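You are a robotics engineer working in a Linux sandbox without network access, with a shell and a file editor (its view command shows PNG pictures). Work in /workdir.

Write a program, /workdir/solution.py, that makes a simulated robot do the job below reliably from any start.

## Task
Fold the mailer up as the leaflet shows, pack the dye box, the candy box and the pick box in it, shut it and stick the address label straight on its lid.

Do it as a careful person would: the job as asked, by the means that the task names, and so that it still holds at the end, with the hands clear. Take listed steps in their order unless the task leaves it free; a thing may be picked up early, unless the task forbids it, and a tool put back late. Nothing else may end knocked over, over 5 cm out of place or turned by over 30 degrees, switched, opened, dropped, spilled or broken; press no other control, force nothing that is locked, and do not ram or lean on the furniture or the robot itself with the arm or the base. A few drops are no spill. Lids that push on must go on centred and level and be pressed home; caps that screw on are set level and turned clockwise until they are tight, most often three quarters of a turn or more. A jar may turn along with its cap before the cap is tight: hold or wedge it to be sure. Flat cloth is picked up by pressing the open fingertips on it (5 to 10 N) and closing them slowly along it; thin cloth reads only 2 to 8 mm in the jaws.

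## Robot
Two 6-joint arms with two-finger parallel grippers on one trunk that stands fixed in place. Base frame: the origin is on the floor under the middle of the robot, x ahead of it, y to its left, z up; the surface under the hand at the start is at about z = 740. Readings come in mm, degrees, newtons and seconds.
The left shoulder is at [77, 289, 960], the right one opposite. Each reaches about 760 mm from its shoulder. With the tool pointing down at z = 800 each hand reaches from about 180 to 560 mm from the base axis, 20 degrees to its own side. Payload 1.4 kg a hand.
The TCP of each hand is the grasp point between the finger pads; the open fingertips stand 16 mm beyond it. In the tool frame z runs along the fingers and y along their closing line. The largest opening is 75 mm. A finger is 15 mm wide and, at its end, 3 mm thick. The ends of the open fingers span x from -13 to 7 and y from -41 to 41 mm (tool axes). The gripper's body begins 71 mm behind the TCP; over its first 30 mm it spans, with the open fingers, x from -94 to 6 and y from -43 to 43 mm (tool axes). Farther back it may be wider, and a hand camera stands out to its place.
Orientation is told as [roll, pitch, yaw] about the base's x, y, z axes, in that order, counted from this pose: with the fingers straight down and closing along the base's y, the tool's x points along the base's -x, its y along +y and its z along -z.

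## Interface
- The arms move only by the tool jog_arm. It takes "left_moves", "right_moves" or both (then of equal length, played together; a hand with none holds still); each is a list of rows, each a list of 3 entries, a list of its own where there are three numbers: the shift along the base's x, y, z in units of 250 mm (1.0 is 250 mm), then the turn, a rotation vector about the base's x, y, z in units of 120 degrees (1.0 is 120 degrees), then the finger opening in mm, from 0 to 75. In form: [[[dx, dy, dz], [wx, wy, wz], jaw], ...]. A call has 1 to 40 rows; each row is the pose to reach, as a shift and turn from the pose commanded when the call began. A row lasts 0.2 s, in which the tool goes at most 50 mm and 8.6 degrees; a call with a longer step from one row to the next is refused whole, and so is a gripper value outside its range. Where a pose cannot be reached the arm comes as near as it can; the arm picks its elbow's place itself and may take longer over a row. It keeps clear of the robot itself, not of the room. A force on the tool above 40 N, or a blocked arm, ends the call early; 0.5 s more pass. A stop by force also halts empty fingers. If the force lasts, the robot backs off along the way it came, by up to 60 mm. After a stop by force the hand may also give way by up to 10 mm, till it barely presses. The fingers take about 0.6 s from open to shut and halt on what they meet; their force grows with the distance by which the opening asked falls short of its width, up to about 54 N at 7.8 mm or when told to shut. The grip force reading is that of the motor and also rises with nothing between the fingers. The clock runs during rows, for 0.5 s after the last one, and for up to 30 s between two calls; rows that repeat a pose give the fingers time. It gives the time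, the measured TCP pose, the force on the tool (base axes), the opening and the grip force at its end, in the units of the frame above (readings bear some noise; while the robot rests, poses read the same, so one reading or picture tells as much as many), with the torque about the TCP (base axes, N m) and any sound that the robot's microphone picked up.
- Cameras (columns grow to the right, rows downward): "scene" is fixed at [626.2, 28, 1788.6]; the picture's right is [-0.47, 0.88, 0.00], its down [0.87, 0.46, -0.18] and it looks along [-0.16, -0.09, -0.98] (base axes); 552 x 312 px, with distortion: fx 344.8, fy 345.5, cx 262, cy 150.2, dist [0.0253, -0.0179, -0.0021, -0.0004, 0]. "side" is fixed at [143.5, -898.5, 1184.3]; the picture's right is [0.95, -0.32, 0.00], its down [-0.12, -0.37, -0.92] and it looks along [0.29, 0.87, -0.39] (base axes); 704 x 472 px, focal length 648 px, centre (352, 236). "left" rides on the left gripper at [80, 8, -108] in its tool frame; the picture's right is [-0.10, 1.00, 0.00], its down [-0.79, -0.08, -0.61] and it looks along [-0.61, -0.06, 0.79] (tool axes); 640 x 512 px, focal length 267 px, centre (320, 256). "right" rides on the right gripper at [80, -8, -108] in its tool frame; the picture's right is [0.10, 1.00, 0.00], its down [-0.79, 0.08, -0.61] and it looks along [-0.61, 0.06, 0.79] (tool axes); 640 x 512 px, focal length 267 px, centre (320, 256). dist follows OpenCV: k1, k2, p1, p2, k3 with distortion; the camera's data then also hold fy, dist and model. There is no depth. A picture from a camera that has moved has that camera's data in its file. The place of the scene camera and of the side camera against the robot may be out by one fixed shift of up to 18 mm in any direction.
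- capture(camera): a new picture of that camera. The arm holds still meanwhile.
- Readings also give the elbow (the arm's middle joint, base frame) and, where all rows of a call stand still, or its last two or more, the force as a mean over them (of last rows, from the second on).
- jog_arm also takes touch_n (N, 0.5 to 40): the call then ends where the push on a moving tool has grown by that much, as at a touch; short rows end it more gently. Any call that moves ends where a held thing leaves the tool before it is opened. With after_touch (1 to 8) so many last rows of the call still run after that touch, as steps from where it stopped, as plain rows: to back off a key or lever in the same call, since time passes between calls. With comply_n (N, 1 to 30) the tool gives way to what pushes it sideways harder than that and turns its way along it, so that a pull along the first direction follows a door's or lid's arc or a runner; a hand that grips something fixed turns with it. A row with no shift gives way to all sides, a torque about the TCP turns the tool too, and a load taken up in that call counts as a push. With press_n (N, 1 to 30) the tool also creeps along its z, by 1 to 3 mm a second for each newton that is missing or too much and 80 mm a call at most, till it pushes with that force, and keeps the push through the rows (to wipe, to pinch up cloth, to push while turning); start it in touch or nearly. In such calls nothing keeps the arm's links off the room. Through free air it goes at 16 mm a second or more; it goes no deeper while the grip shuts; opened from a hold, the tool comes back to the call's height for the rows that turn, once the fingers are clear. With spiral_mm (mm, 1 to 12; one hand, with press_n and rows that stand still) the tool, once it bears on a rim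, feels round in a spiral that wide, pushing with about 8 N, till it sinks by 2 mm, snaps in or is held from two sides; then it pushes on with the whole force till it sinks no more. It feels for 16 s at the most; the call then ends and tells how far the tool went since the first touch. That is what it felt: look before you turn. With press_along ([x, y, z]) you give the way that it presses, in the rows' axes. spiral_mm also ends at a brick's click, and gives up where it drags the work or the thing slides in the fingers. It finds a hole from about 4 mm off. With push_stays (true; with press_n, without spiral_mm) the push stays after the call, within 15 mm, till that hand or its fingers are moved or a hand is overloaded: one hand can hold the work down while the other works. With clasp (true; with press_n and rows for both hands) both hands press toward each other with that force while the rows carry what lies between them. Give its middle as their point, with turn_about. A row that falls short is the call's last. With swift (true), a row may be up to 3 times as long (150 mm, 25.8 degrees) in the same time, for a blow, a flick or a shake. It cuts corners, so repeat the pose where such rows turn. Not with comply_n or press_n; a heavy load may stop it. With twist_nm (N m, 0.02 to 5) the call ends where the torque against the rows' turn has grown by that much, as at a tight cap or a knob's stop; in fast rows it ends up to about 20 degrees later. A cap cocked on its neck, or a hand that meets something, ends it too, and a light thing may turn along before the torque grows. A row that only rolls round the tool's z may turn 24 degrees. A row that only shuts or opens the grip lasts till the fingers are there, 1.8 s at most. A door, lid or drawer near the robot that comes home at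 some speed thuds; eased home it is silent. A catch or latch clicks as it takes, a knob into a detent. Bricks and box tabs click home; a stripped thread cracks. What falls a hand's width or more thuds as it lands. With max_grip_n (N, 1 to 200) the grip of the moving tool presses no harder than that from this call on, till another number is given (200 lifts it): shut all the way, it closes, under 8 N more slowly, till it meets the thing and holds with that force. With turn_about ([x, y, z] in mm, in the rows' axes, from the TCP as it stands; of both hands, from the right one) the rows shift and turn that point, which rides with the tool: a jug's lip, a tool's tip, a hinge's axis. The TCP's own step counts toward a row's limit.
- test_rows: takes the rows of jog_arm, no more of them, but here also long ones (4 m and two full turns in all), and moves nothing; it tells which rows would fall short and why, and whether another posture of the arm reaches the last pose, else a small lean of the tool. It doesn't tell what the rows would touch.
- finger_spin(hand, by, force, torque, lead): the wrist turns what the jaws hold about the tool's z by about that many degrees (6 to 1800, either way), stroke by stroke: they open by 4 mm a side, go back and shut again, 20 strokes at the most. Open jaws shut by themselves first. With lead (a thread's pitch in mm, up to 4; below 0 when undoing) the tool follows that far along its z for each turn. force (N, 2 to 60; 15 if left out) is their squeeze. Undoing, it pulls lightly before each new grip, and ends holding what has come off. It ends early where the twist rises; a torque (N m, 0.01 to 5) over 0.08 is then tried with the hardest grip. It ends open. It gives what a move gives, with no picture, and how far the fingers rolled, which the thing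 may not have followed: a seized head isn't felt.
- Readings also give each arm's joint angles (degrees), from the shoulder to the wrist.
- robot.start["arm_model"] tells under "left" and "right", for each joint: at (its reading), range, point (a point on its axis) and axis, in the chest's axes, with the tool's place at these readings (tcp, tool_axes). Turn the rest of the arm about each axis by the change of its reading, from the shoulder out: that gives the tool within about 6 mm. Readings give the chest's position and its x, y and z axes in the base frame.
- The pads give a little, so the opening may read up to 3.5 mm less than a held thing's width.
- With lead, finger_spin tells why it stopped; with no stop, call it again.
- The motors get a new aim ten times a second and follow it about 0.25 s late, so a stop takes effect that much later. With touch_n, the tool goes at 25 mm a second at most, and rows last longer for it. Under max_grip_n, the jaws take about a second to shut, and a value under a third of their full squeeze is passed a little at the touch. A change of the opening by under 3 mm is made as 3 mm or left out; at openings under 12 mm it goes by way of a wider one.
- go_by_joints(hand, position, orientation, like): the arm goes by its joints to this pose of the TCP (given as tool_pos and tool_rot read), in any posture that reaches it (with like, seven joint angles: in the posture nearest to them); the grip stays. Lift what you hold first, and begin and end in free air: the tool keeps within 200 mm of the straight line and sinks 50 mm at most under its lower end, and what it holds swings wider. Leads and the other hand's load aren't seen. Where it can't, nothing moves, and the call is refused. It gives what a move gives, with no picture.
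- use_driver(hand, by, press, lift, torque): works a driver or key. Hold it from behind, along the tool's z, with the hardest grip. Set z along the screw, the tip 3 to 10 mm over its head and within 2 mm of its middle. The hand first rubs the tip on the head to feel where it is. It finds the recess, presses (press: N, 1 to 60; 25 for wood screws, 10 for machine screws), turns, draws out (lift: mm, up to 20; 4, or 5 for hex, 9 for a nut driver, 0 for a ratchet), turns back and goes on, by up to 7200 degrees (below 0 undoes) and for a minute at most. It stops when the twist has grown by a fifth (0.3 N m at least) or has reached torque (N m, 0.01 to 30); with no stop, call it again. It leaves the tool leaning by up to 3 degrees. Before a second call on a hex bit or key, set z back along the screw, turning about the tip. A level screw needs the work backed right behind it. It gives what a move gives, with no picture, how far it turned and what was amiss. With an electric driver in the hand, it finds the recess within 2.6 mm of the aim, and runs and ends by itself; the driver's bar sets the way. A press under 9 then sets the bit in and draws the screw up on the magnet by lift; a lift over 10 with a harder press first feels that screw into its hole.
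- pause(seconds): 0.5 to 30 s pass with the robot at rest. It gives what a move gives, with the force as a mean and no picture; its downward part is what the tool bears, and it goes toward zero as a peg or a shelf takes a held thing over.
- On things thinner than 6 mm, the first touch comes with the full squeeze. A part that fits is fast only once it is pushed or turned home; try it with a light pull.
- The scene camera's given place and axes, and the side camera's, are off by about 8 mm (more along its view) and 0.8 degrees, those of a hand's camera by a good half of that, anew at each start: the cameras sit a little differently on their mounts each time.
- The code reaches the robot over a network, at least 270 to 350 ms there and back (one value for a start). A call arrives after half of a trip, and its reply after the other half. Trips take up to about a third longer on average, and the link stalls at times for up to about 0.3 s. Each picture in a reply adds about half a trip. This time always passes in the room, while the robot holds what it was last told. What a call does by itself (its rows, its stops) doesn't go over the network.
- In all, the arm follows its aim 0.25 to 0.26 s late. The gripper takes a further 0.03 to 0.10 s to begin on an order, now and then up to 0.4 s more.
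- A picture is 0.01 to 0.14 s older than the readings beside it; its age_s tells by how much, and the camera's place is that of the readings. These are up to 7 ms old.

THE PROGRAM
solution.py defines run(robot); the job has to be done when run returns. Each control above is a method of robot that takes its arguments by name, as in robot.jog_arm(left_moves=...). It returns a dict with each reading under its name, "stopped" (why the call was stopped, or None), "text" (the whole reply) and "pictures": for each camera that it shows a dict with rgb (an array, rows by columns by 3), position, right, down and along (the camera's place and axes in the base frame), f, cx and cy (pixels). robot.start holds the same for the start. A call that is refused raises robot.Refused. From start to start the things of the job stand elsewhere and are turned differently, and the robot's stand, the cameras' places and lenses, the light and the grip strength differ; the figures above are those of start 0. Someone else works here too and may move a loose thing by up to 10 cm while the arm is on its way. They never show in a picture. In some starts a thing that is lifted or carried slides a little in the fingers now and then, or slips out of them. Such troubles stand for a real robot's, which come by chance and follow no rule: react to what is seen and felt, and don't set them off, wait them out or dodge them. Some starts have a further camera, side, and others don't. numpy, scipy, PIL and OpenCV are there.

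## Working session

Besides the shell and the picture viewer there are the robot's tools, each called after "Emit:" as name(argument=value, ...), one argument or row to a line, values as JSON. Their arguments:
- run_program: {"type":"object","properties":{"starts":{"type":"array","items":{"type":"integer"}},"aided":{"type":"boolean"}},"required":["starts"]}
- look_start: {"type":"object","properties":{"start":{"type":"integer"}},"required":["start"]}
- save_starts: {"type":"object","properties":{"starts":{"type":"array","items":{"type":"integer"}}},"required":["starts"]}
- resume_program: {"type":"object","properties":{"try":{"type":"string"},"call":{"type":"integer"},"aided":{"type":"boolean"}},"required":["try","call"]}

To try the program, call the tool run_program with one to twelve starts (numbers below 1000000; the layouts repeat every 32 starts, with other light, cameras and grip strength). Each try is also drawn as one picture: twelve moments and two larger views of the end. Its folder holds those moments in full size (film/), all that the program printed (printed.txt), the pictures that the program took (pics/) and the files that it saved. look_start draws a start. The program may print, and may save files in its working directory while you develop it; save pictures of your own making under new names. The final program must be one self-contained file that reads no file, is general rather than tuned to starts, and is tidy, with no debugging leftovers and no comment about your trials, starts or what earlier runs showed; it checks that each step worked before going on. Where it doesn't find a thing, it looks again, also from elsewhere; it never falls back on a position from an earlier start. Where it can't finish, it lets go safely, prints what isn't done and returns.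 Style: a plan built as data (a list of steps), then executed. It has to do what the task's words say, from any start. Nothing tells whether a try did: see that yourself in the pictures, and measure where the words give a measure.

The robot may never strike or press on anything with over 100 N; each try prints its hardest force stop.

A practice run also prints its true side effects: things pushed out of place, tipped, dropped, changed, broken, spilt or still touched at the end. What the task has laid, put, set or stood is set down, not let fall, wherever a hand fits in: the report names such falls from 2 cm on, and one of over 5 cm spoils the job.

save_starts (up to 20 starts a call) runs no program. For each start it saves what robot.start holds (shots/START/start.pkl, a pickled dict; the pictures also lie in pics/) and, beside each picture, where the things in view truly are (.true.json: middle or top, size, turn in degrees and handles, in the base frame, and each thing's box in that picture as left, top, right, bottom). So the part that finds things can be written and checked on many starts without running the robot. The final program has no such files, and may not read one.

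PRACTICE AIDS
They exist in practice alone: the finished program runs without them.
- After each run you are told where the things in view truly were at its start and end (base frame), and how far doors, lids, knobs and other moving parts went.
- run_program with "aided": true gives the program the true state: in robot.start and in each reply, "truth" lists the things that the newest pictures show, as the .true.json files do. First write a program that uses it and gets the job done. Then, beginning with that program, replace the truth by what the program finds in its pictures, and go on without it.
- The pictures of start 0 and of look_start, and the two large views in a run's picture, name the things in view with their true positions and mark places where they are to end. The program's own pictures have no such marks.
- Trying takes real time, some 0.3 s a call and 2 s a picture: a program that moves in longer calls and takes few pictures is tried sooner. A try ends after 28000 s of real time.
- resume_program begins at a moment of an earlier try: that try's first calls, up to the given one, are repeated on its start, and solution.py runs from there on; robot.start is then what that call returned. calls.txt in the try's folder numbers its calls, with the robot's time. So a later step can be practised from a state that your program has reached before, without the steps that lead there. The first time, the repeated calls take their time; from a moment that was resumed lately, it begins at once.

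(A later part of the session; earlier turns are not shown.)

```bash
cd /workdir; wc -l src/*.py; cat src/a_geometry.py src/b_arm.py
```

```text
   117 src/a_geometry.py
   374 src/b_arm.py
   126 src/c_mailer.py
   261 src/d_view.py
   124 src/d_view2.py
   109 src/e_rig.py
    97 src/f_survey.py
   100 src/g_place.py
   147 src/h_fold.py
   360 src/i_fold.py
   262 src/j_pack.py
   137 src/k_shut.py
   102 src/l_label.py
    63 src/z_plan.py
  2379 total
"""Folds the mailer, packs the three boxes in it, shuts it and sticks the address label on its lid.

Lengths are in mm, angles in degrees and forces in N. Hand poses are written for the right hand in a
frame on the table (u to the right, v away from the robot, z up) and are mirrored for the left hand.
"""
import copy
import itertools
import math
import re
from contextlib import contextmanager
from dataclasses import dataclass, replace

import cv2
import numpy as np
from scipy import ndimage
from scipy.spatial.transform import Rotation

TABLE = 740.0
UPRIGHT = np.eye(3)


class Trouble(Exception):
    """A step did not go as it should."""


# ---------------------------------------------------------------- geometry

def vec(*values):
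    return np.array(values, float)


def rotation(vector):
    return cv2.Rodrigues(np.radians(np.asarray(vector, float)))[0]


def rotation_vector(matrix):
    return Rotation.from_matrix(matrix).as_rotvec(degrees=True)


def rx(angle):
    return rotation((angle, 0, 0))


def ry(angle):
    return rotation((0, angle, 0))


def rz(angle):
    return rotation((0, 0, angle))


def polar(angle):
    return vec(math.cos(math.radians(angle)), math.sin(math.radians(angle)))


def wrap(angle, period=360):
    return (angle + period / 2) % period - period / 2


def corners(*spans):
    return np.array(list(itertools.product(*spans)), float)


def rectangle(length, width, height=0, shift=0):
    return vec((1, 1, 0), (-1, 1, 0), (-1, -1, 0), (1, -1, 0)) * vec(length, width, 0) / 2 + vec(0, shift, height)


def dense(polygons, step=12):
    """Points along the outlines of polygons."""
    return np.vstack([np.linspace(start, end, 1 + int(np.linalg.norm(end - start) / step), endpoint=False)
                      for polygon in polygons for start, end in zip(polygon, np.roll(polygon, -1, axis=0))])


@dataclass
class Frame:
    """A place on the table. At a yaw of -90 its v axis points straight away from the robot."""
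    x: float
    y: float
    yaw: float = -90.0

    @property
    def origin(self):
        return vec(self.x, self.y, TABLE)

    @property
    def axes(self):
        return rz(self.yaw)

    def to_base(self, points):
        return np.asarray(points, float) @ self.axes.T + self.origin

    def to_local(self, points):
        return (np.asarray(points, float) - self.origin) @ self.axes

    def place(self):
        return Frame(self.x, self.y, self.yaw)

    def put(self, other):
        self.x, self.y, self.yaw = other.x, other.y, other.yaw

    def distance(self, other):
        return math.hypot(self.x - other.x, self.y - other.y)


def climb(score, start, steps, rounds=3):
    """Pattern search for the highest score near start."""
    best, steps = np.array(start, float), np.array(steps, float)
    top = score(best)
    for _ in range(rounds):
        for _ in range(12):
            trials = [best + sign * step for step in np.diag(steps) for sign in (1, -1)]
            scores = [score(trial) for trial in trials]
            if max(scores) <= top:
                break
            best, top = trials[int(np.argmax(scores))], max(scores)
        steps /= 2
    return best, top


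# ---------------------------------------------------------------- arms

TIP = 16.0                                              # fingertips beyond the TCP
WRIST = vec(44, 0, 166.3)                               # the TCP from the wrist, in tool axes
CAMERA_PITCH = 37.7
DOWN = (0, 0, -1)
LEVEL = np.diag([-1.0, 1.0, -1.0])                      # tool axes at roll, pitch, yaw = 0
PLAIN = vec((0, -1, 0), (-1, 0, 0), (0, 0, -1))         # the same in a frame at a yaw of -90
JOINT_RANGE = vec((-148, 173), (-88, 118), (22, 175), (-88, 88), (2, 178), (-118, 118))
STIFFNESS = vec(320, 320, 320, 36, 15, 12)              # N m per radian
SAG = vec(0, 1.5, 0.8, 3.1, 8.0, 1.7)                   # bend beyond the readings, per metre of the hand's lever
FOOT = corners((120, 170), range(-450, 451, 30), (TABLE + 70, TABLE + 118))     # the robot's foot, which the arms keep off
FINGER = ((16, -5.5, 2), (-6, -29, 5.5), (-28, -56, 14), (-44, -94, 23), (-55, -94, 24.5))  # z, least x, thickness


def forward(side, angles):
    """TCP, tool axes, joint points and joint axes of the left (side 1) or right (side -1) arm."""
    y = 300 * side
    points = vec((60, y, 960), (80, y, 960), (80, y, 1224), (20, y, 1469), (20, y, 1543), (20, y, 1543))
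    axes = vec((0, 0, -side), (0, 1, 0), (0, 1, 0), (0, 1, 0), (-side, 0, 0), (0, 1, 0))
    turn, shift = UPRIGHT, np.zeros(3)
    for i, angle in enumerate(angles):
        step = rotation(axes[i] * angle)
        placed = turn @ points[i] + shift
        axes[i], turn = turn @ axes[i], turn @ step
        shift, points[i] = placed - turn @ points[i], placed
    return turn @ vec(64, 133.7 * side, 1543) + shift, turn @ vec((1, 0, 0), (0, 0, -side), (0, side, 0)), points, axes


def inverse(side, position, axes):
    """Joint angles for a tool pose, or None beyond the arm's length."""
    wx, wy, wz = (position - axes @ WRIST - (60, 300 * side, 960)).tolist()
    (xx, yx, zx), (xy, yy, zy), (xz, yz, zz) = axes.tolist()
    swing = math.atan2(wy, wx)
    cos, sin = math.cos(swing), math.sin(swing)
    pitch = math.atan2(zx * cos + zy * sin, zz) % math.tau
    out, up = math.hypot(wx, wy) - 20 - 74 * math.sin(pitch), wz - 74 * math.cos(pitch)
    upper, fore = 264, math.hypot(60, 245)
    bend = (out ** 2 + up ** 2 - upper ** 2 - fore ** 2) / (2 * upper * fore)
    if abs(bend) > 1:
        return None
    bend = math.acos(bend)
    shoulder = math.atan2(out, up) - math.atan2(fore * math.sin(bend), upper + fore * math.cos(bend))
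    elbow = bend + math.atan2(60, 245)
    tilt = math.acos(max(-1, min(1, side * (zx * sin - zy * cos))))
    a, b, c = cos * math.cos(pitch), sin * math.cos(pitch), -math.sin(pitch)
    roll = side * math.atan2(a * yx + b * yy + c * yz, a * xx + b * xy + c * xz)
    return np.degrees((-side * swing, shoulder, elbow, pitch - shoulder - elbow, tilt, roll))


def leeway(side, position, axes):
    """How far the joints stay within their ranges."""
    angles = inverse(side, position, axes)
    if angles is None:
        return -60.0
    return min((angles - JOINT_RANGE[:, 0]).min(), (JOINT_RANGE[:, 1] - angles).min())


def within_reach(side, position, axes):
    """The pose itself, or the nearest one pitched or rolled about the fingertips that the arm reaches."""
    if leeway(side, position, axes) > 0.5:
        return position, axes
    tip = position + TIP * axes[:, 2]
    across = vec(300 * side - tip[1], tip[0] - 60, 0)
    for angle, axis, sign in itertools.product(range(1, 50), (across / np.linalg.norm(across), axes[:, 2]), (1, -1)):
        turned = rotation(axis * angle * sign) @ axes
        if leeway(side, tip - TIP * turned[:, 2], turned) > 0.5:
            return tip - TIP * turned[:, 2], turned
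    raise Trouble("a pose is out of reach")


def levers(side, angles, point=None):
    """Joint torques in N m per newton at a point, or else at the hand's centre of mass."""
    position, axes, points, joint_axes = forward(side, angles)
    point = position - axes @ (30, 0, 85) if point is None else point
    return np.cross(joint_axes, (point - points) / 1000)


class Calibration:
    """How an arm truly stands: shift and turn of its base, joint offsets, shift and turn of its camera."""
    USUAL = vec(1.8, 0, -1, 0, -1, 0, 0, 0.2, 0.1, 0.1, 0, 0, 0, 0, 0, 0, 0, 0)
    SPREAD = vec(9, 2.5, 1, 0.35, 0.5, 0.4, 0.5, 0.5, 0.4, 1.9, 1.6, 2.8, 3, 3.5, 12, 0.4, 0.4, 0.4)

    def __init__(self, side, values=USUAL):
        self.side, self.values, self.offsets = side, values, values[6:12]
        self.mount = np.r_[ry(-CAMERA_PITCH) @ values[12:15], values[15:]]
        shoulder = vec(60, 300 * side, 960)
        self.turn = rotation(values[3:6])
        self.shift = values[:3] + shoulder - self.turn @ shoulder

    def bend(self, angles):
        return self.offsets + SAG * (levers(self.side, angles) @ DOWN)

    def true_pose(self, angles):
        """TCP, tool axes and joint points at these joint readings."""
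        position, axes, points, _ = forward(self.side, angles + self.bend(angles))
        return self.turn @ position + self.shift, self.turn @ axes, points @ self.turn.T + self.shift

    def readings(self, position, axes):
        """The joint readings at which the tool truly has this pose, or a near one."""
        angles = inverse(self.side, *within_reach(self.side, self.turn.T @ (position - self.shift), self.turn.T @ axes))
        return angles - self.bend(angles)

    def camera_pose(self, view):
        """Where the hand's camera truly was for a picture."""
        (read, read_axes), (position, axes, _) = forward(self.side, view.angles)[:2], self.true_pose(view.angles)
        position = position + axes @ (read_axes.T @ (view.given.position - read) + self.mount[:3])
        return position, axes @ rotation(self.mount[3:]) @ read_axes.T @ view.given.axes

    def fingertip_pixels(self, view):
        """Where the open fingertips show in a picture."""
        position, axes = forward(self.side, view.angles)[:2]
        camera = view.given.moved(np.r_[axes @ self.mount[:3], axes @ self.mount[3:]])
        return camera.project(corners((6,), (-39.2, 39.2), (15.5,)) @ axes.T + position)


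def gripper_parts(jaw):
    """The gripper as convex sets of points in tool axes: finger pieces, body, motor and camera."""
    parts = [np.vstack([corners((x, 6.5), (sign * jaw / 2, sign * (jaw / 2 + thick)), (z,)) for z, x, thick in pair])
             for pair in zip(FINGER, FINGER[1:]) for sign in (1, -1)]
    motor = vec(*[(*(30 * polar(angle) - (44, 0)), z) for angle in range(0, 360, 45) for z in (-81, -205)])
    return parts + [corners((-94, 7), (-43, 43), (-53, -81)), motor, corners((-15, 108), (-20, 20), (-106, -140))]


def gap(points, side, position, axes, jaw):
    """How far the gripper and the wrist's motor are from the nearest of these points; negative if one is within them."""
    half = max(43, jaw / 2 + 24)
    middles = vec((-11, 0, 5), (-25, 0, -17), (-44, 0, -54), (-44, 0, -160), (46, 0, -123))
    sizes = vec((18, jaw / 2 + 6, 11), (32, jaw / 2 + 14, 11), (51, half, 27), (30, 30, 80), (62, 20, 17))
    wrist = position - axes @ WRIST
    out = np.cross(axes[:, 2], (300 * side - wrist[1], wrist[0] - 60, 0))
    out /= np.linalg.norm(out)
    motor = np.abs((points - wrist - 52 * out) @ np.c_[out, axes[:, 2], np.cross(out, axes[:, 2])]) - (52, 33, 33)
    beyond = np.vstack([motor, *(np.abs((points - position) @ axes - middles[:, None]) - sizes[:, None])])
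    return (np.linalg.norm(np.maximum(beyond, 0), axis=1) + np.minimum(beyond.max(axis=1), 0)).min()


def between(start, end, step, turn_step):
    """Evenly spaced poses after one pose up to another."""
    shift, turn = end[0] - start[0], rotation_vector(end[1] @ start[1].T)
    count = math.ceil(max(np.linalg.norm(shift) / step, np.linalg.norm(turn) / turn_step, 1e-6))
    return [(start[0] + share * shift, rotation(share * turn) @ start[1]) for share in np.arange(1, count + 1) / count]


@dataclass
class Spot:
    """A pose of the hand, given by where a fingertip is."""
    tip: tuple
    turn: np.ndarray = None     # from fingers down, closing along u
    jaw: float = 0
    push: tuple = (0, 0, 0)     # force that the tip is to exert
    finger: int = 0             # which tip: 0 midway; unturned, 1 is the outer and -1 the inner one
    grip: float = None          # opening to ask for, where the card is to keep the fingers at jaw

    def __post_init__(self):
        self.tip = np.array(self.tip, float)
        self.turn = UPRIGHT if self.turn is None else self.turn

    def shifted(self, u=0, v=0, z=0):
        return replace(self, tip=self.tip + (u, v, z))

    def backed(self, distance):
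        """The same pose, drawn back along the fingers."""
        return replace(self, tip=self.tip + distance * self.turn[:, 2])

    def centred(self):
        """The same pose, given by the point between the fingertips."""
        return replace(self, tip=self.tip - self.turn[:, 0] * self.finger * self.jaw / 2, finger=0)

    def raised(self):
        """Higher by as much as a leaning fingertip's corner hangs below its middle."""
        return self.shifted(z=6 * abs(self.turn[2, 1]))

    def pressing(self, force):
        return replace(self, push=(0, 0, -force))

    def opened(self, jaw):
        return replace(self, jaw=jaw, grip=None)


class Hand:
    """One arm. It keeps track of its commanded pose and allows for the give of its joints."""

    def __init__(self, rig, name, frame):
        self.rig, self.name, self.frame = rig, name, frame
        self.side = 1 if name == "left" else -1
        self.mirror = np.diag([-self.side, 1.0, 1.0])
        self.calibration, self.wood = Calibration(self.side), None
        self.aim, self.jaw = self.reading(), min(75.0, self.opening)

    @property
    def other(self):
        return self.rig.right if self.side == 1 else self.rig.left

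    @property
    def opening(self):
        return self.rig.last[self.name + "_opening"]

    @property
    def force(self):
        return np.linalg.norm(self.rig.last[self.name + "_contact_force"])

    @contextmanager
    def working_in(self, frame):
        usual, self.frame = self.frame, frame
        try:
            yield
        finally:
            self.frame = usual

    def reading(self):
        turn = Rotation.from_euler("xyz", self.rig.last[self.name + "_tool_rot"], degrees=True).as_matrix()
        return vec(*self.rig.last[self.name + "_tool_pos"]), turn @ LEVEL

    def angles(self):
        return inverse(self.side, *self.reading())

    def true_pose(self):
        return self.calibration.true_pose(self.angles())

    def spot(self, finger=0):
        """Where the hand is now, in its frame."""
        position, axes = self.true_pose()[:2]
        turn = self.mirror @ self.frame.axes.T @ axes @ np.diag([1, -self.side, 1]) @ PLAIN.T
        tip = self.mirror @ self.frame.to_local(position) + turn @ vec(finger * self.opening / 2, 0, -TIP)
        return Spot(tip, turn, self.opening, finger=finger, grip=self.jaw)

    def pose(self, spot, frame=None):
        """TCP and tool axes for a spot."""
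        frame = frame or self.frame
        centre = spot.tip - spot.turn @ vec(spot.finger * spot.jaw / 2, 0, -TIP)
        axes = frame.axes @ self.mirror @ spot.turn @ PLAIN @ np.diag([1, -self.side, 1])
        return frame.to_base(self.mirror @ centre), axes

    def leeway(self, spots, frame=None):
        return min(leeway(self.side, *self.pose(spot, frame)) for spot in spots)

    def command(self, spot, frame=None):
        """The pose and opening to command so that the hand comes to the spot and pushes as it says."""
        frame = frame or self.frame
        angles = self.calibration.readings(*self.pose(spot, frame))
        position, axes = forward(self.side, angles)[:2]
        tip = position + axes @ (0, self.side * spot.finger * spot.jaw / 2, TIP)
        torque = levers(self.side, angles, tip) @ frame.axes @ self.mirror @ spot.push
        position, axes = forward(self.side, angles + np.degrees(torque / STIFFNESS))[:2]
        return position, axes, spot.jaw if spot.grip is None else spot.grip

    def push(self):
        """The force that the fingertips exert, from how far the joints trail their command."""
        position, axes = self.reading()
        angles, aimed = self.angles(), inverse(self.side, *within_reach(self.side, *self.aim))
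        weight = 1 / vec(1, 1, 1, 0.15, 0.1, 0.1)
        lever = levers(self.side, angles, position + TIP * axes[:, 2]) * weight[:, None]
        force = np.linalg.lstsq(lever, np.radians(aimed - angles) * STIFFNESS * weight, rcond=None)[0]
        return self.mirror @ self.frame.axes.T @ force

    def go(self, *spots, **options):
        return self.follow([self.command(spot) for spot in spots], **options)

    def risk(self, pose, jaw, obstacles):
        """Grows as a pose comes near to obstacles or to the ends of the joints' ranges."""
        return max(0, 25 - gap(obstacles, self.side, *pose, jaw)) ** 2 + 30 * max(0, 2 - leeway(self.side, *pose))

    def travel(self, spot, speed=240, rest=0):
        """Goes to a spot through free air, over or round the mailer and the other hand."""
        mailer, obstacles = self.rig.mailer, self.rig.obstacles(self)
        start, goal, jaw = self.true_pose()[:2], self.pose(spot), max(spot.jaw, self.opening)

        def moved(pose, height, out=-np.inf, front=np.inf):
            u, v, z = self.mirror @ mailer.to_local(pose[0])
            return mailer.to_base(self.mirror @ (max(u, out), min(v, front), max(z, height))), pose[1]

        def cost(way):
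            legs = list(zip([start] + way, way + [goal]))
            if max(np.linalg.norm(rotation_vector(a[1] @ b[1].T)) for a, b in legs) > 160:
                return np.inf
            return sum(self.risk(pose, jaw, obstacles) + 3 for leg in legs for pose in between(*leg, 30, 12))

        end = self.command(spot)
        halfway = forward(self.side, (self.angles() + self.calibration.readings(*goal)) / 2)[1]
        ways = [[], [((start[0] + goal[0]) / 2, halfway)]]
        for height in (120, 200, 260):
            first, last = moved(start, height), moved(goal, height)
            ways += [[first], [last], [first, last], [first, ((first[0] + last[0]) / 2, halfway), last],
                     [first, moved(start, height, 290), moved(goal, height, 290), last]]
            ways += [[first, (moved(start, height, 280, -50)[0], axes), last] for axes in (start[1], goal[1], halfway)]
        vias = [(*forward(self.side, self.calibration.readings(*pose))[:2], self.jaw) for pose in min(ways, key=cost)]
        self.follow(vias + [end], speed=speed, rest=rest)

    def grip(self, jaw, rest=3, **options):
        return self.follow([(*self.aim, jaw)], rest=rest, **options)

    def nudge(self, shift, **options):
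        return self.follow([(self.aim[0] + shift, self.aim[1], self.jaw)], **options)

    def follow(self, goals, speed=200, spin=40, rest=0, **options):
        """Moves through commanded poses, then stands still for so many rows. Returns what was heard."""
        rows = [(*within_reach(self.side, *pose), goal[2])
                for start, goal in zip([self.aim] + goals, goals) for pose in between(start, goal, speed / 5, spin / 5)]
        rows += rows[-1:] * rest
        heard = ""
        while rows:
            done = self.send(rows[:40], options)
            rows, heard = rows[done:], heard + str(self.rig.last.get("heard") or "")
        return heard

    def send(self, rows, options):
        """One jog call. Returns how many of the rows are done."""
        start, start_axes = self.aim
        moves = [[((position - start) / 250).tolist(), (rotation_vector(axes @ start_axes.T) / 120).tolist(), float(jaw)]
                 for position, axes, jaw in rows]
        reply = self.rig.call("jog_arm", **{self.name + "_moves": moves}, **options)
        stopped = str(reply["stopped"] or "")
        row = re.search(r"row (\d+)", stopped)
        done = min(max(int(row.group(1)), 1), len(rows)) if row else len(rows)
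        position, axes, self.jaw = rows[done - 1]
        if "press_n" in options:
            height = self.reading()[0][2] - max(0, reply[self.name + "_contact_force"][2]) / 2
            position = vec(*position[:2], height)
        self.aim = self.reading() if "now the measured" in stopped else (position, axes)
        if stopped and "left the tool" not in stopped:
            self.aim = self.reading()
            raise Trouble(f"the {self.name} hand was stopped: {stopped}")
        if "would meet the robot" in reply["text"] and np.linalg.norm(self.aim[0] - self.reading()[0]) > 25:
            self.anchor()
            raise Trouble(f"the robot's own body is in the way of the {self.name} hand")
        return done

    def miss(self, spot, speed=60):
        """Goes to a spot in free air. Returns how far the joints' friction keeps the tip from it."""
        self.go(spot, speed=speed, rest=2)
        return np.clip(spot.tip - self.spot(spot.finger).tip, -7, 7)

    def settle(self, spot):
        """Lowers the fingertips till they press as the spot says. Returns how much higher than the spot that is."""
        height, touch = 3.0, [spot.pressing(0).shifted(z=-3)] * 2
        for _ in range(4):
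            self.go(*touch, spot.shifted(z=height), speed=30, rest=1)
            excess, touch = spot.push[2] - self.push()[2] - 3, []
            if abs(excess) < 3:
                break
            height += np.clip(excess / 4, -3, 3)
        return height

    def pinch(self, spot, **options):
        """Shuts the fingers on card."""
        self.go(spot, rest=4, max_grip_n=200, **options)
        if self.opening < 1:
            raise Trouble(f"the {self.name} hand missed the card")

    def swing(self, spots, force, frames=itertools.repeat(None), **options):
        """Moves on from the first spot through the others while it presses the work down on the table."""
        goals = [self.command(spot, frame) for spot, frame in zip(spots, frames)]
        sunk = vec(0, 0, self.aim[0][2] - goals[0][0][2])
        return self.follow([(position + sunk, axes, jaw) for position, axes, jaw in goals[1:]], speed=60, spin=25,
                           press_n=force, press_along=DOWN, **options)

    def leave(self, jaw=24, distance=90):
        """Lets go and draws back along the fingers, or upward if the robot's foot is near."""
        self.grip(jaw, max_grip_n=200)
        back = -distance * self.aim[1][:, 2]
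        clear = gap(FOOT, self.side, self.aim[0] + back, self.aim[1], jaw) > 20
        self.nudge(back if clear else (0, 0, 0.8 * distance), speed=150, rest=1)
        self.anchor()

    def anchor(self):
        """Makes the commanded pose certain again after pressing. The hand has to be in free air."""
        position, axes = self.reading()
        angles = Rotation.from_matrix(axes @ LEVEL).as_euler("xyz", degrees=True)
        self.rig.call("go_by_joints", hand=self.name, position=position.tolist(), orientation=angles.tolist(),
                      like=self.rig.last[self.name + "_joint angles"])
        self.aim = position, axes
```

```bash
cd /workdir; cat src/c_mailer.py src/d_view.py
```

```text
# ---------------------------------------------------------------- the mailer

HALF = 1.4      # half the card's thickness; the hinges lie this high


def mirrored(outline):
    return [(-u, v) for u, v in outline[::-1]]


def both_halves(outline):
    return outline + mirrored(outline)


class Panel:
    """A piece of the blank, as it lies flat: its hinge, its outline and points along that outline."""

    def __init__(self, parent, hinge, axis, outline):
        self.parent, self.hinge, self.axis = parent, vec(*hinge, HALF), vec(*axis, 0)
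        self.outline = vec(*[(u, v, HALF) for u, v in outline])
        points, tangents = [], []
        for start, end in zip(self.outline, np.roll(self.outline, -1, axis=0)):
            length = np.linalg.norm(end - start)
            count = max(1, int(length / 5))
            points += [start + (end - start) * (i + 0.5) / count for i in range(count)]
            tangents += [(end - start) / length] * count
        self.points, self.tangents = np.array(points), np.array(tangents)

    def contains(self, points):
        (u0, v0, _), (u1, v1, _) = self.outline.T, np.roll(self.outline, -1, axis=0).T
        u, v = points[:, :1], points[:, 1:2]
        return (((v0 > v) != (v1 > v)) & (u < u0 + (u1 - u0) * (v - v0) / (v1 - v0 + 1e-9))).sum(axis=1) % 2 == 1


def cut_blank():
    ear = [(100, 61.5), (149.5, 61.5), (153.5, 65.5), (153.5, 110.5), (129, 124), (100, 126.5)]
    wing = [(92.5, 131.5), (104.6, 133.6), (114.7, 138.6), (124.8, 146.1), (134.9, 156.2), (152.8, 180.8),
            (152.8, 214.5), (92.5, 236.3)]
    panels = {
        "base": Panel(None, (0, 0), (1, 0), both_halves([(103.3, -59), (103.3, 59)])),
        "front wall": Panel("base", (0, -59), (-1, 0),
                            both_halves([(3, -118.6), (7.3, -121.2), (10.3, -128.5), (100, -128.5), (100, -59)])),
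        "back wall": Panel("base", (0, 59), (1, 0), both_halves([(100, 59), (100, 129.2)])),
        "lid": Panel("back wall", (0, 129.2), (1, 0), both_halves([(92.5, 129.2), (92.5, 243.6)])),
        "tuck flap": Panel("lid", (0, 243.6), (1, 0),
                           both_halves([(88.7, 243.6), (88.7, 287), (86, 296), (79, 303.5), (70, 306.6)])),
    }
    for side, sign in (("right", 1), ("left", -1)):
        for name, parent, hinge, outline in (
                ("outer wall", "base", 103.3, [(103.3, -59.2), (173.3, -59.2), (173.3, 59.2), (103.3, 59.2)]),
                ("wall top", side + " outer wall", 173.3, [(173.3, -56), (180.1, -55.7), (180.1, 55.7), (173.3, 56)]),
                ("inner wall", side + " wall top", 180.1, [(180.1, -55.7), (247.3, -53), (247.3, 53), (180.1, 55.7)]),
                ("back ear", "back wall", 100, ear),
                ("front ear", "front wall", 100, [(u, -v) for u, v in ear[::-1]]),
                ("lid wing", "lid", 92.5, wing)):
            outline = outline if sign > 0 else mirrored(outline)
            panels[f"{side} {name}"] = Panel(parent, (sign * hinge, 0), (0, -sign), outline)
    return panels


PANELS = cut_blank()


class Mailer(Frame):
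    """The mailer: the place of its base's middle and the angle of each crease (0 flat, 90 folded)."""

    def __init__(self, x=0.0, y=0.0, yaw=-90.0):
        super().__init__(x, y, yaw)
        self.angles = dict.fromkeys(PANELS, 0.0)

    def changed(self, place=None, **angles):
        other = Mailer(*(place if place is not None else (self.x, self.y, self.yaw)))
        other.angles = {**self.angles, **angles}
        return other

    def poses(self):
        """Turn and shift of each panel, from the flat blank to the base frame."""
        poses = {"base": (self.axes, self.origin)}
        for name, panel in PANELS.items():
            if panel.parent:
                turn, shift = poses[panel.parent]
                folded = turn @ rotation(panel.axis * self.angles[name])
                poses[name] = folded, shift + (turn - folded) @ panel.hinge
        return poses

    def polygons(self):
        return [PANELS[name].outline @ turn.T + shift for name, (turn, shift) in self.poses().items()]

    def surface(self):
        """Points on the edges and the faces of the panels."""
        return dense([(polygon - polygon.mean(axis=0)) * size + polygon.mean(axis=0) for polygon in self.polygons() for size in (1, 0.4)], 40)

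    def first_hit(self, eye, points):
        """Where the rays from the eye first meet card: 1 is at the points, infinite is nowhere."""
        first = np.full(len(points), np.inf)
        for name, (turn, shift) in self.poses().items():
            start, rays = (eye - shift) @ turn, (points - eye) @ turn
            share = (HALF - start[2]) / (rays[:, 2] + 1e-9)
            hit = (share > 0) & (share < first) & PANELS[name].contains(start + share[:, None] * rays)
            first[hit] = share[hit]
        return first

    def rim(self, eye, names):
        """Points on the panels' outlines, on the face that the eye sees, and the way out across the line of sight.

        Returns each point's panel, its place on the flat blank, its place in the room and that way.
        """
        poses, parts = self.poses(), []
        for name in names:
            panel, (turn, shift) = PANELS[name], poses[name]
            face = np.sign((eye - shift) @ turn[:, 2] - HALF)
            flat = panel.points + (0, 0, HALF * face)
            placed = flat @ turn.T + shift
            out = np.cross(panel.tangents @ turn.T, eye - placed) * face
            parts.append((np.full(len(flat), name), flat, placed, out / np.linalg.norm(out, axis=1, keepdims=True)))
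        return [np.concatenate(column) for column in zip(*parts)]


def with_children(names):
    """The panels that move with these creases."""
    found = []
    for name, panel in PANELS.items():
        if name in names or panel.parent in found:
            found.append(name)
    return found


# ---------------------------------------------------------------- pictures

def sample(image, pixels, fill=0.0):
    grid = np.asarray(pixels, np.float32).reshape(len(pixels), -1, 2)
    if not grid.size:
        return np.zeros(pixels.shape[:-1])
    return cv2.remap(image, grid, None, cv2.INTER_LINEAR, borderValue=fill).reshape(pixels.shape[:-1])


class View:
    """A picture, the pose of its camera and what its pixels look like."""

    def __init__(self, picture):
        self.position = vec(*picture["position"])
        self.axes = vec(picture["right"], picture["down"], picture["along"]).T
        self.focal, self.centre = vec(picture["f"], picture.get("fy", picture["f"])), vec(picture["cx"], picture["cy"])
        self.rgb = picture["rgb"]
        if "dist" in picture:
            lens = vec((self.focal[0], 0, self.centre[0]), (0, self.focal[1], self.centre[1]), (0, 0, 1))
            self.rgb = cv2.undistort(self.rgb, lens, vec(*picture["dist"]))
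        red, green, blue = cv2.split(cv2.GaussianBlur(self.rgb.astype(np.float32), (0, 0), 0.7) + 3)
        self.light, self.red, self.blue = green, np.log(red / green), np.log(blue / green)
        self.redness, self.shade = red - 1.7 * green, np.log(green + 8)
        self.card = ((self.red > 0.53) & ((self.blue > np.minimum(-0.6, 0.25 - 1.3 * self.red)) | (green < 32)) & (red > 22)).astype(np.float32)
        self.open = np.ones_like(self.card)

    def moved(self, change):
        """The same picture with its camera shifted (first three values) and turned (last three)."""
        other = copy.copy(self)
        other.position, other.axes = self.position + change[:3], rotation(change[3:]) @ self.axes
        return other

    def project(self, points):
        local = (points - self.position) @ self.axes
        return local[..., :2] / np.maximum(local[..., 2:], 1) * self.focal + self.centre

    def outline(self, polygon):
        """A polygon in the picture, cut off close before the lens."""
        depth = (polygon - self.position) @ self.axes[:, 2] - 20
        if depth.min() > 0:
            return self.project(polygon)
        kept = []
        for a, b, da, db in zip(polygon, np.roll(polygon, -1, axis=0), depth, np.roll(depth, -1)):
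            if da > 0:
                kept.append(a)
            if da * db < 0:
                kept.append(a + (b - a) * da / (da - db))
        return self.project(np.reshape(kept, (-1, 3)))

    def mask(self, polygons):
        mask = np.zeros(self.card.shape, np.uint8)
        for polygon in polygons:
            pixels = self.outline(polygon)
            if len(pixels):
                cv2.fillPoly(mask, [(pixels * 8).astype(np.int32)], 1, shift=3)
        return mask

    def cover(self, polygons, worth):
        """The sum of the worth of the pixels that the polygons cover."""
        mask = self.mask(polygons)
        return cv2.mean(worth, mask)[0] * cv2.countNonZero(mask)

    def hide(self, solids, margin):
        """Leaves out the pixels that these convex solids hide."""
        mask = np.zeros(self.card.shape, np.uint8)
        for solid in solids:
            points = ((solid[:, None] + solid[None]) / 2).reshape(-1, 3)
            points = points[(points - self.position) @ self.axes[:, 2] > 20]
            if len(points) > 2:
                cv2.fillConvexPoly(mask, cv2.convexHull(self.project(points).astype(np.int32)), 1)
        self.open[cv2.dilate(mask, np.ones((2 * margin + 1,) * 2, np.uint8)) > 0] = 0

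    def card_worth(self):
        return (2 * self.card - 1) * self.open

    def find_rim(self, mailer, names, reach):
        """Matches the outline of the panels against the background with the card's edge in the picture.

        Returns each match's panel, its place on the flat blank, the pixel found and the normal there.
        """
        panels, flat, placed, out = mailer.rim(self.position, names)
        free = np.isinf(mailer.first_hit(self.position, np.vstack([placed + out * 1.5, placed + out * 5])))
        keep = free.reshape(2, -1).all(axis=0) & ((placed - self.position) @ self.axes[:, 2] > 40)
        panels, flat, pixels = panels[keep], flat[keep], self.project(placed[keep])
        normals = self.project(placed[keep] + out[keep]) - pixels
        normals /= np.linalg.norm(normals, axis=1, keepdims=True)
        steps = np.arange(-reach - 3, reach + 3.1, 0.5)
        line = pixels[:, None] + normals[:, None] * steps[:, None]
        redness, card, seen = sample(self.redness, line), sample(self.card, line), sample(self.open, line)
        fall = redness[:, :-2] - redness[:, 2:]
        before, here, after = fall[:, 4:-6], fall[:, 5:-5], fall[:, 6:-4]
        edge = (here >= before) & (here > after) & (here > 6) & (card[:, :-12] > 0.9) & (card[:, 12:] < 0.1)
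        edge &= (seen[:, :-12] > 0.9) & (seen[:, 12:] > 0.9)
        offsets = steps[6:-6] + (before - after) / np.minimum(before + after - 2 * here, -1e-6) / 4
        nearest = np.where(edge, np.abs(offsets), np.inf).argmin(axis=1)
        rows = np.flatnonzero(edge.any(axis=1))
        found = pixels[rows] + normals[rows] * offsets[rows, nearest[rows], None]
        self.sought = int(sample(self.open, pixels).sum())
        return panels[rows], flat[rows], found, normals[rows]


def fit(views, mailer, spread, place_spread=None, creases=(), names=tuple(PANELS), reaches=(8, 4, 2.5)):
    """Fits the cameras, the mailer's place and some of its creases to the card's edges in the pictures.

    spread and place_spread tell how far the cameras and the place may be off. Returns the views,
    the mailer, the information matrix and how many edge points fit.
    """
    sigma = np.concatenate([np.tile(spread, len(views)), place_spread or (1e-3,) * 3, [4.0] * len(creases)])
    change, first = np.zeros(len(sigma)), 6 * len(views)

    def state(change):
        angles = {name: mailer.angles[name] + step for name, step in zip(creases, change[first + 3:])}
        model = mailer.changed(vec(mailer.x, mailer.y, mailer.yaw) + change[first:first + 3], **angles)
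        return [view.moved(change[6 * i:6 * i + 6]) for i, view in enumerate(views)], model

    def misfit(change):
        moved, model = state(change)
        poses, errors = model.poses(), []
        for view, (groups, flat, found, normals) in zip(moved, matches):
            placed = np.zeros_like(flat)
            for name, rows in groups.items():
                placed[rows] = flat[rows] @ poses[name][0].T + poses[name][1]
            errors.append(((view.project(placed) - found) * normals).sum(axis=1))
        return np.concatenate(errors)

    for reach in reaches:
        moved, model = state(change)
        matches = [view.find_rim(model, names, reach) for view in moved]
        matches = [({name: panels == name for name in set(panels)}, *rest) for panels, *rest in matches]
        errors, scale = misfit(change), max(0.7, reach / 4)
        slopes = np.array([(misfit(change + step) - errors) / 0.01 for step in np.eye(len(change)) * 0.01]).T
        for _ in range(4):
            weights = 0.25 / (scale ** 2 + errors ** 2)
            information = slopes.T @ (slopes * weights[:, None])
            change -= np.linalg.solve(information + np.diag(sigma ** -2), slopes.T @ (weights * errors) + change / sigma ** 2)
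            errors = misfit(change)
    return *state(change), information, (int((np.abs(errors) < 1.5).sum()), sum(view.sought for view in moved))


def edge_support(view, mailer, names):
    """How well the picture bears out the outlines of these panels, also where card lies behind them."""
    panels, _, placed, out = mailer.rim(view.position, names)
    weights = np.where(np.char.endswith(panels, "wing"), 2.0, 5.0)      # edge on, a wing borrows the lid's outline
    seen = (mailer.first_hit(view.position, placed + out * 1.5) > 0.98) & ((placed - view.position) @ view.axes[:, 2] > 40)
    pixels = view.project(placed[seen])
    normals = view.project(placed[seen] + out[seen]) - pixels
    size = np.linalg.norm(normals, axis=1, keepdims=True)
    normals /= size
    across = sample(view.shade, pixels[:, None] + normals[:, None] * vec(-3, -1, 1, 3)[:, None])
    along = sample(view.shade, pixels[:, None] + normals[:, None, ::-1] * vec((2, -2), (-2, 2)))
    step = np.abs(across[:, 2] - across[:, 1]) + np.abs(across[:, 3] - across[:, 0]) / 3 - np.abs(along[:, 0] - along[:, 1]) / 3
    step = np.maximum(step, 0) ** 2
    return float((step / (step + 0.05) - 0.35) @ (sample(view.open, pixels) * size[:, 0] * weights[seen]))


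def scan_crease(views, mailer, name, low, high):
    """The angle of one crease that the pictures bear out best, with a slight lean to the one expected."""
    names, worths = with_children([name]), [view.card_worth() for view in views]

    def score(angle):
        model = mailer.changed(**{name: angle})
        polygons = model.polygons()
        support = sum(edge_support(view, model, names) + view.cover(polygons, worth) / 25 for view, worth in zip(views, worths))
        return support - 0.1 * abs(angle - mailer.angles[name])

    best = max(np.arange(low, high + 1, 2.5), key=score)
    return max(best + np.arange(-1.5, 1.6, 0.75), key=score)


def locate(views, mailer, spans, far=False):
    """Finds the mailer's place, and the creases in spans, near where they are expected.

    Returns the mailer as seen and the share of its expected outline that the pictures show.
    """
    worths = [view.card_worth() for view in views]

    def cover(place):
        polygons = mailer.changed(place).polygons()
        return sum(view.cover(polygons, worth) for view, worth in zip(views, worths))

    place = vec(mailer.x, mailer.y, mailer.yaw)
    if far:
        place = max(place + corners(range(-120, 121, 30), range(-120, 121, 30), range(-45, 46, 15)), key=cover)
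    model = mailer.changed(climb(cover, place, (8, 8, 4))[0])
    spread, still = (1, 1, 1, 0.15, 0.15, 0.15), [name for name in PANELS if name not in with_children(spans)]
    moved, model, _, _ = fit(views, model, spread, (10, 10, 4), names=still)
    for name, span in spans.items():
        model.angles[name] = scan_crease(moved, model, name, *span)
    _, model, _, (found, sought) = fit(views, model, spread, (5, 5, 2), tuple(spans), reaches=(4, 2.5))
    return model, found / max(sought, 40)


class Chart:
    """A grid of cells on the table, in base axes, to lay pictures down on."""

    def __init__(self, x=(60, 1000), y=(-750, 650), cell=4.0):
        self.corner, self.cell = vec(x[0], y[0]), cell
        self.x, self.y = np.meshgrid(np.arange(*x, cell), np.arange(*y, cell))

    @classmethod
    def around(cls, place, radius, cell):
        return cls((place.x - radius, place.x + radius), (place.y - radius, place.y + radius), cell)

    def lay(self, view, image, height=0):
        return sample(image, view.project(np.dstack([self.x, self.y, np.full_like(self.x, TABLE + height)])))

    def index(self, points):
        return (np.asarray(points)[..., :2] - self.corner) / self.cell

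    def draw(self, polygons):
        mask = np.zeros(self.x.shape, np.uint8)
        for polygon in polygons:
            cv2.fillPoly(mask, [(self.index(polygon) * 8).astype(np.int32)], 1, shift=3)
        return mask

    def merge(self, views, evidence, height=0):
        """The mean of some evidence over the pictures, with steep views counting most."""
        total, weights = 0, 1e-3
        for view in views:
            slant = np.hypot(self.x - view.position[0], self.y - view.position[1]) / (view.position[2] - TABLE - height)
            weight = self.lay(view, view.open * np.where(view.rgb[..., 0] > 250, 0.1, 1).astype(np.float32), height)
            weight /= (1 + slant ** 2) ** 2
            total, weights = total + weight * self.lay(view, evidence(view).astype(np.float32), height), weights + weight
        return (total / weights).astype(np.float32)

    def match(self, layers, yaws):
        """The best place for a pattern, and the mean of each layer's evidence there.

        A layer is (evidence, weight, polygons, polygons to leave out).
        """
        radius = self.cell * (2 + max(np.hypot(*polygon.T[:2]).max() for layer in layers for polygon in layer[2]) // self.cell)
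        stencil, pad = Chart((-radius, radius + 1), (-radius, radius + 1), self.cell), int(radius / self.cell)
        found = []
        for yaw in yaws:
            turn, means = rz(yaw).T, []
            for evidence, _, polygons, holes in layers:
                shape = stencil.draw([each @ turn for each in polygons]) > stencil.draw([each @ turn for each in holes])
                means.append(cv2.matchTemplate(np.pad(evidence, pad), (shape / shape.sum()).astype(np.float32), cv2.TM_CCORR))
            _, score, _, cell = cv2.minMaxLoc(sum(layer[1] * mean for layer, mean in zip(layers, means)))
            found.append((score, Frame(*(self.corner + vec(*cell) * self.cell), yaw), vec(*[mean[cell[::-1]] for mean in means])))
        return max(found, key=lambda each: each[0])[1:]


def find_blank(views):
    """The flat blank, wherever it lies, and how well it fits (1 at best)."""
    chart, polygons = Chart(cell=8.0), [panel.outline for panel in PANELS.values()]
    card = chart.merge(views, lambda view: view.card)
    border = [polygon + (*(30 * polar(angle)), 0) for polygon in polygons for angle in range(0, 360, 90)]
    place, (inside, outside) = chart.match([(card, 1, polygons, []), (card, -0.6, border, polygons)], range(-180, 180, 5))
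    return Mailer(place.x, place.y, place.yaw), inside - 0.6 * outside


def align(view, blank):
    """Fits a camera that may be several degrees off to the flat blank. Returns its change and that one's information."""
    worth, polygons = view.card_worth(), blank.polygons()
    rough = climb(lambda turn: view.moved(vec(0, 0, 0, *turn)).cover(polygons, worth), (0, 0, 0), (2, 2, 2), 2)[0]
    (fitted,), _, information, (count, _) = fit([view.moved(vec(0, 0, 0, *rough))], blank, (15, 15, 15, 5, 5, 5),
                                           reaches=(18, 10, 6, 4, 2.5, 2))
    return fitted, information[:6, :6], count
```

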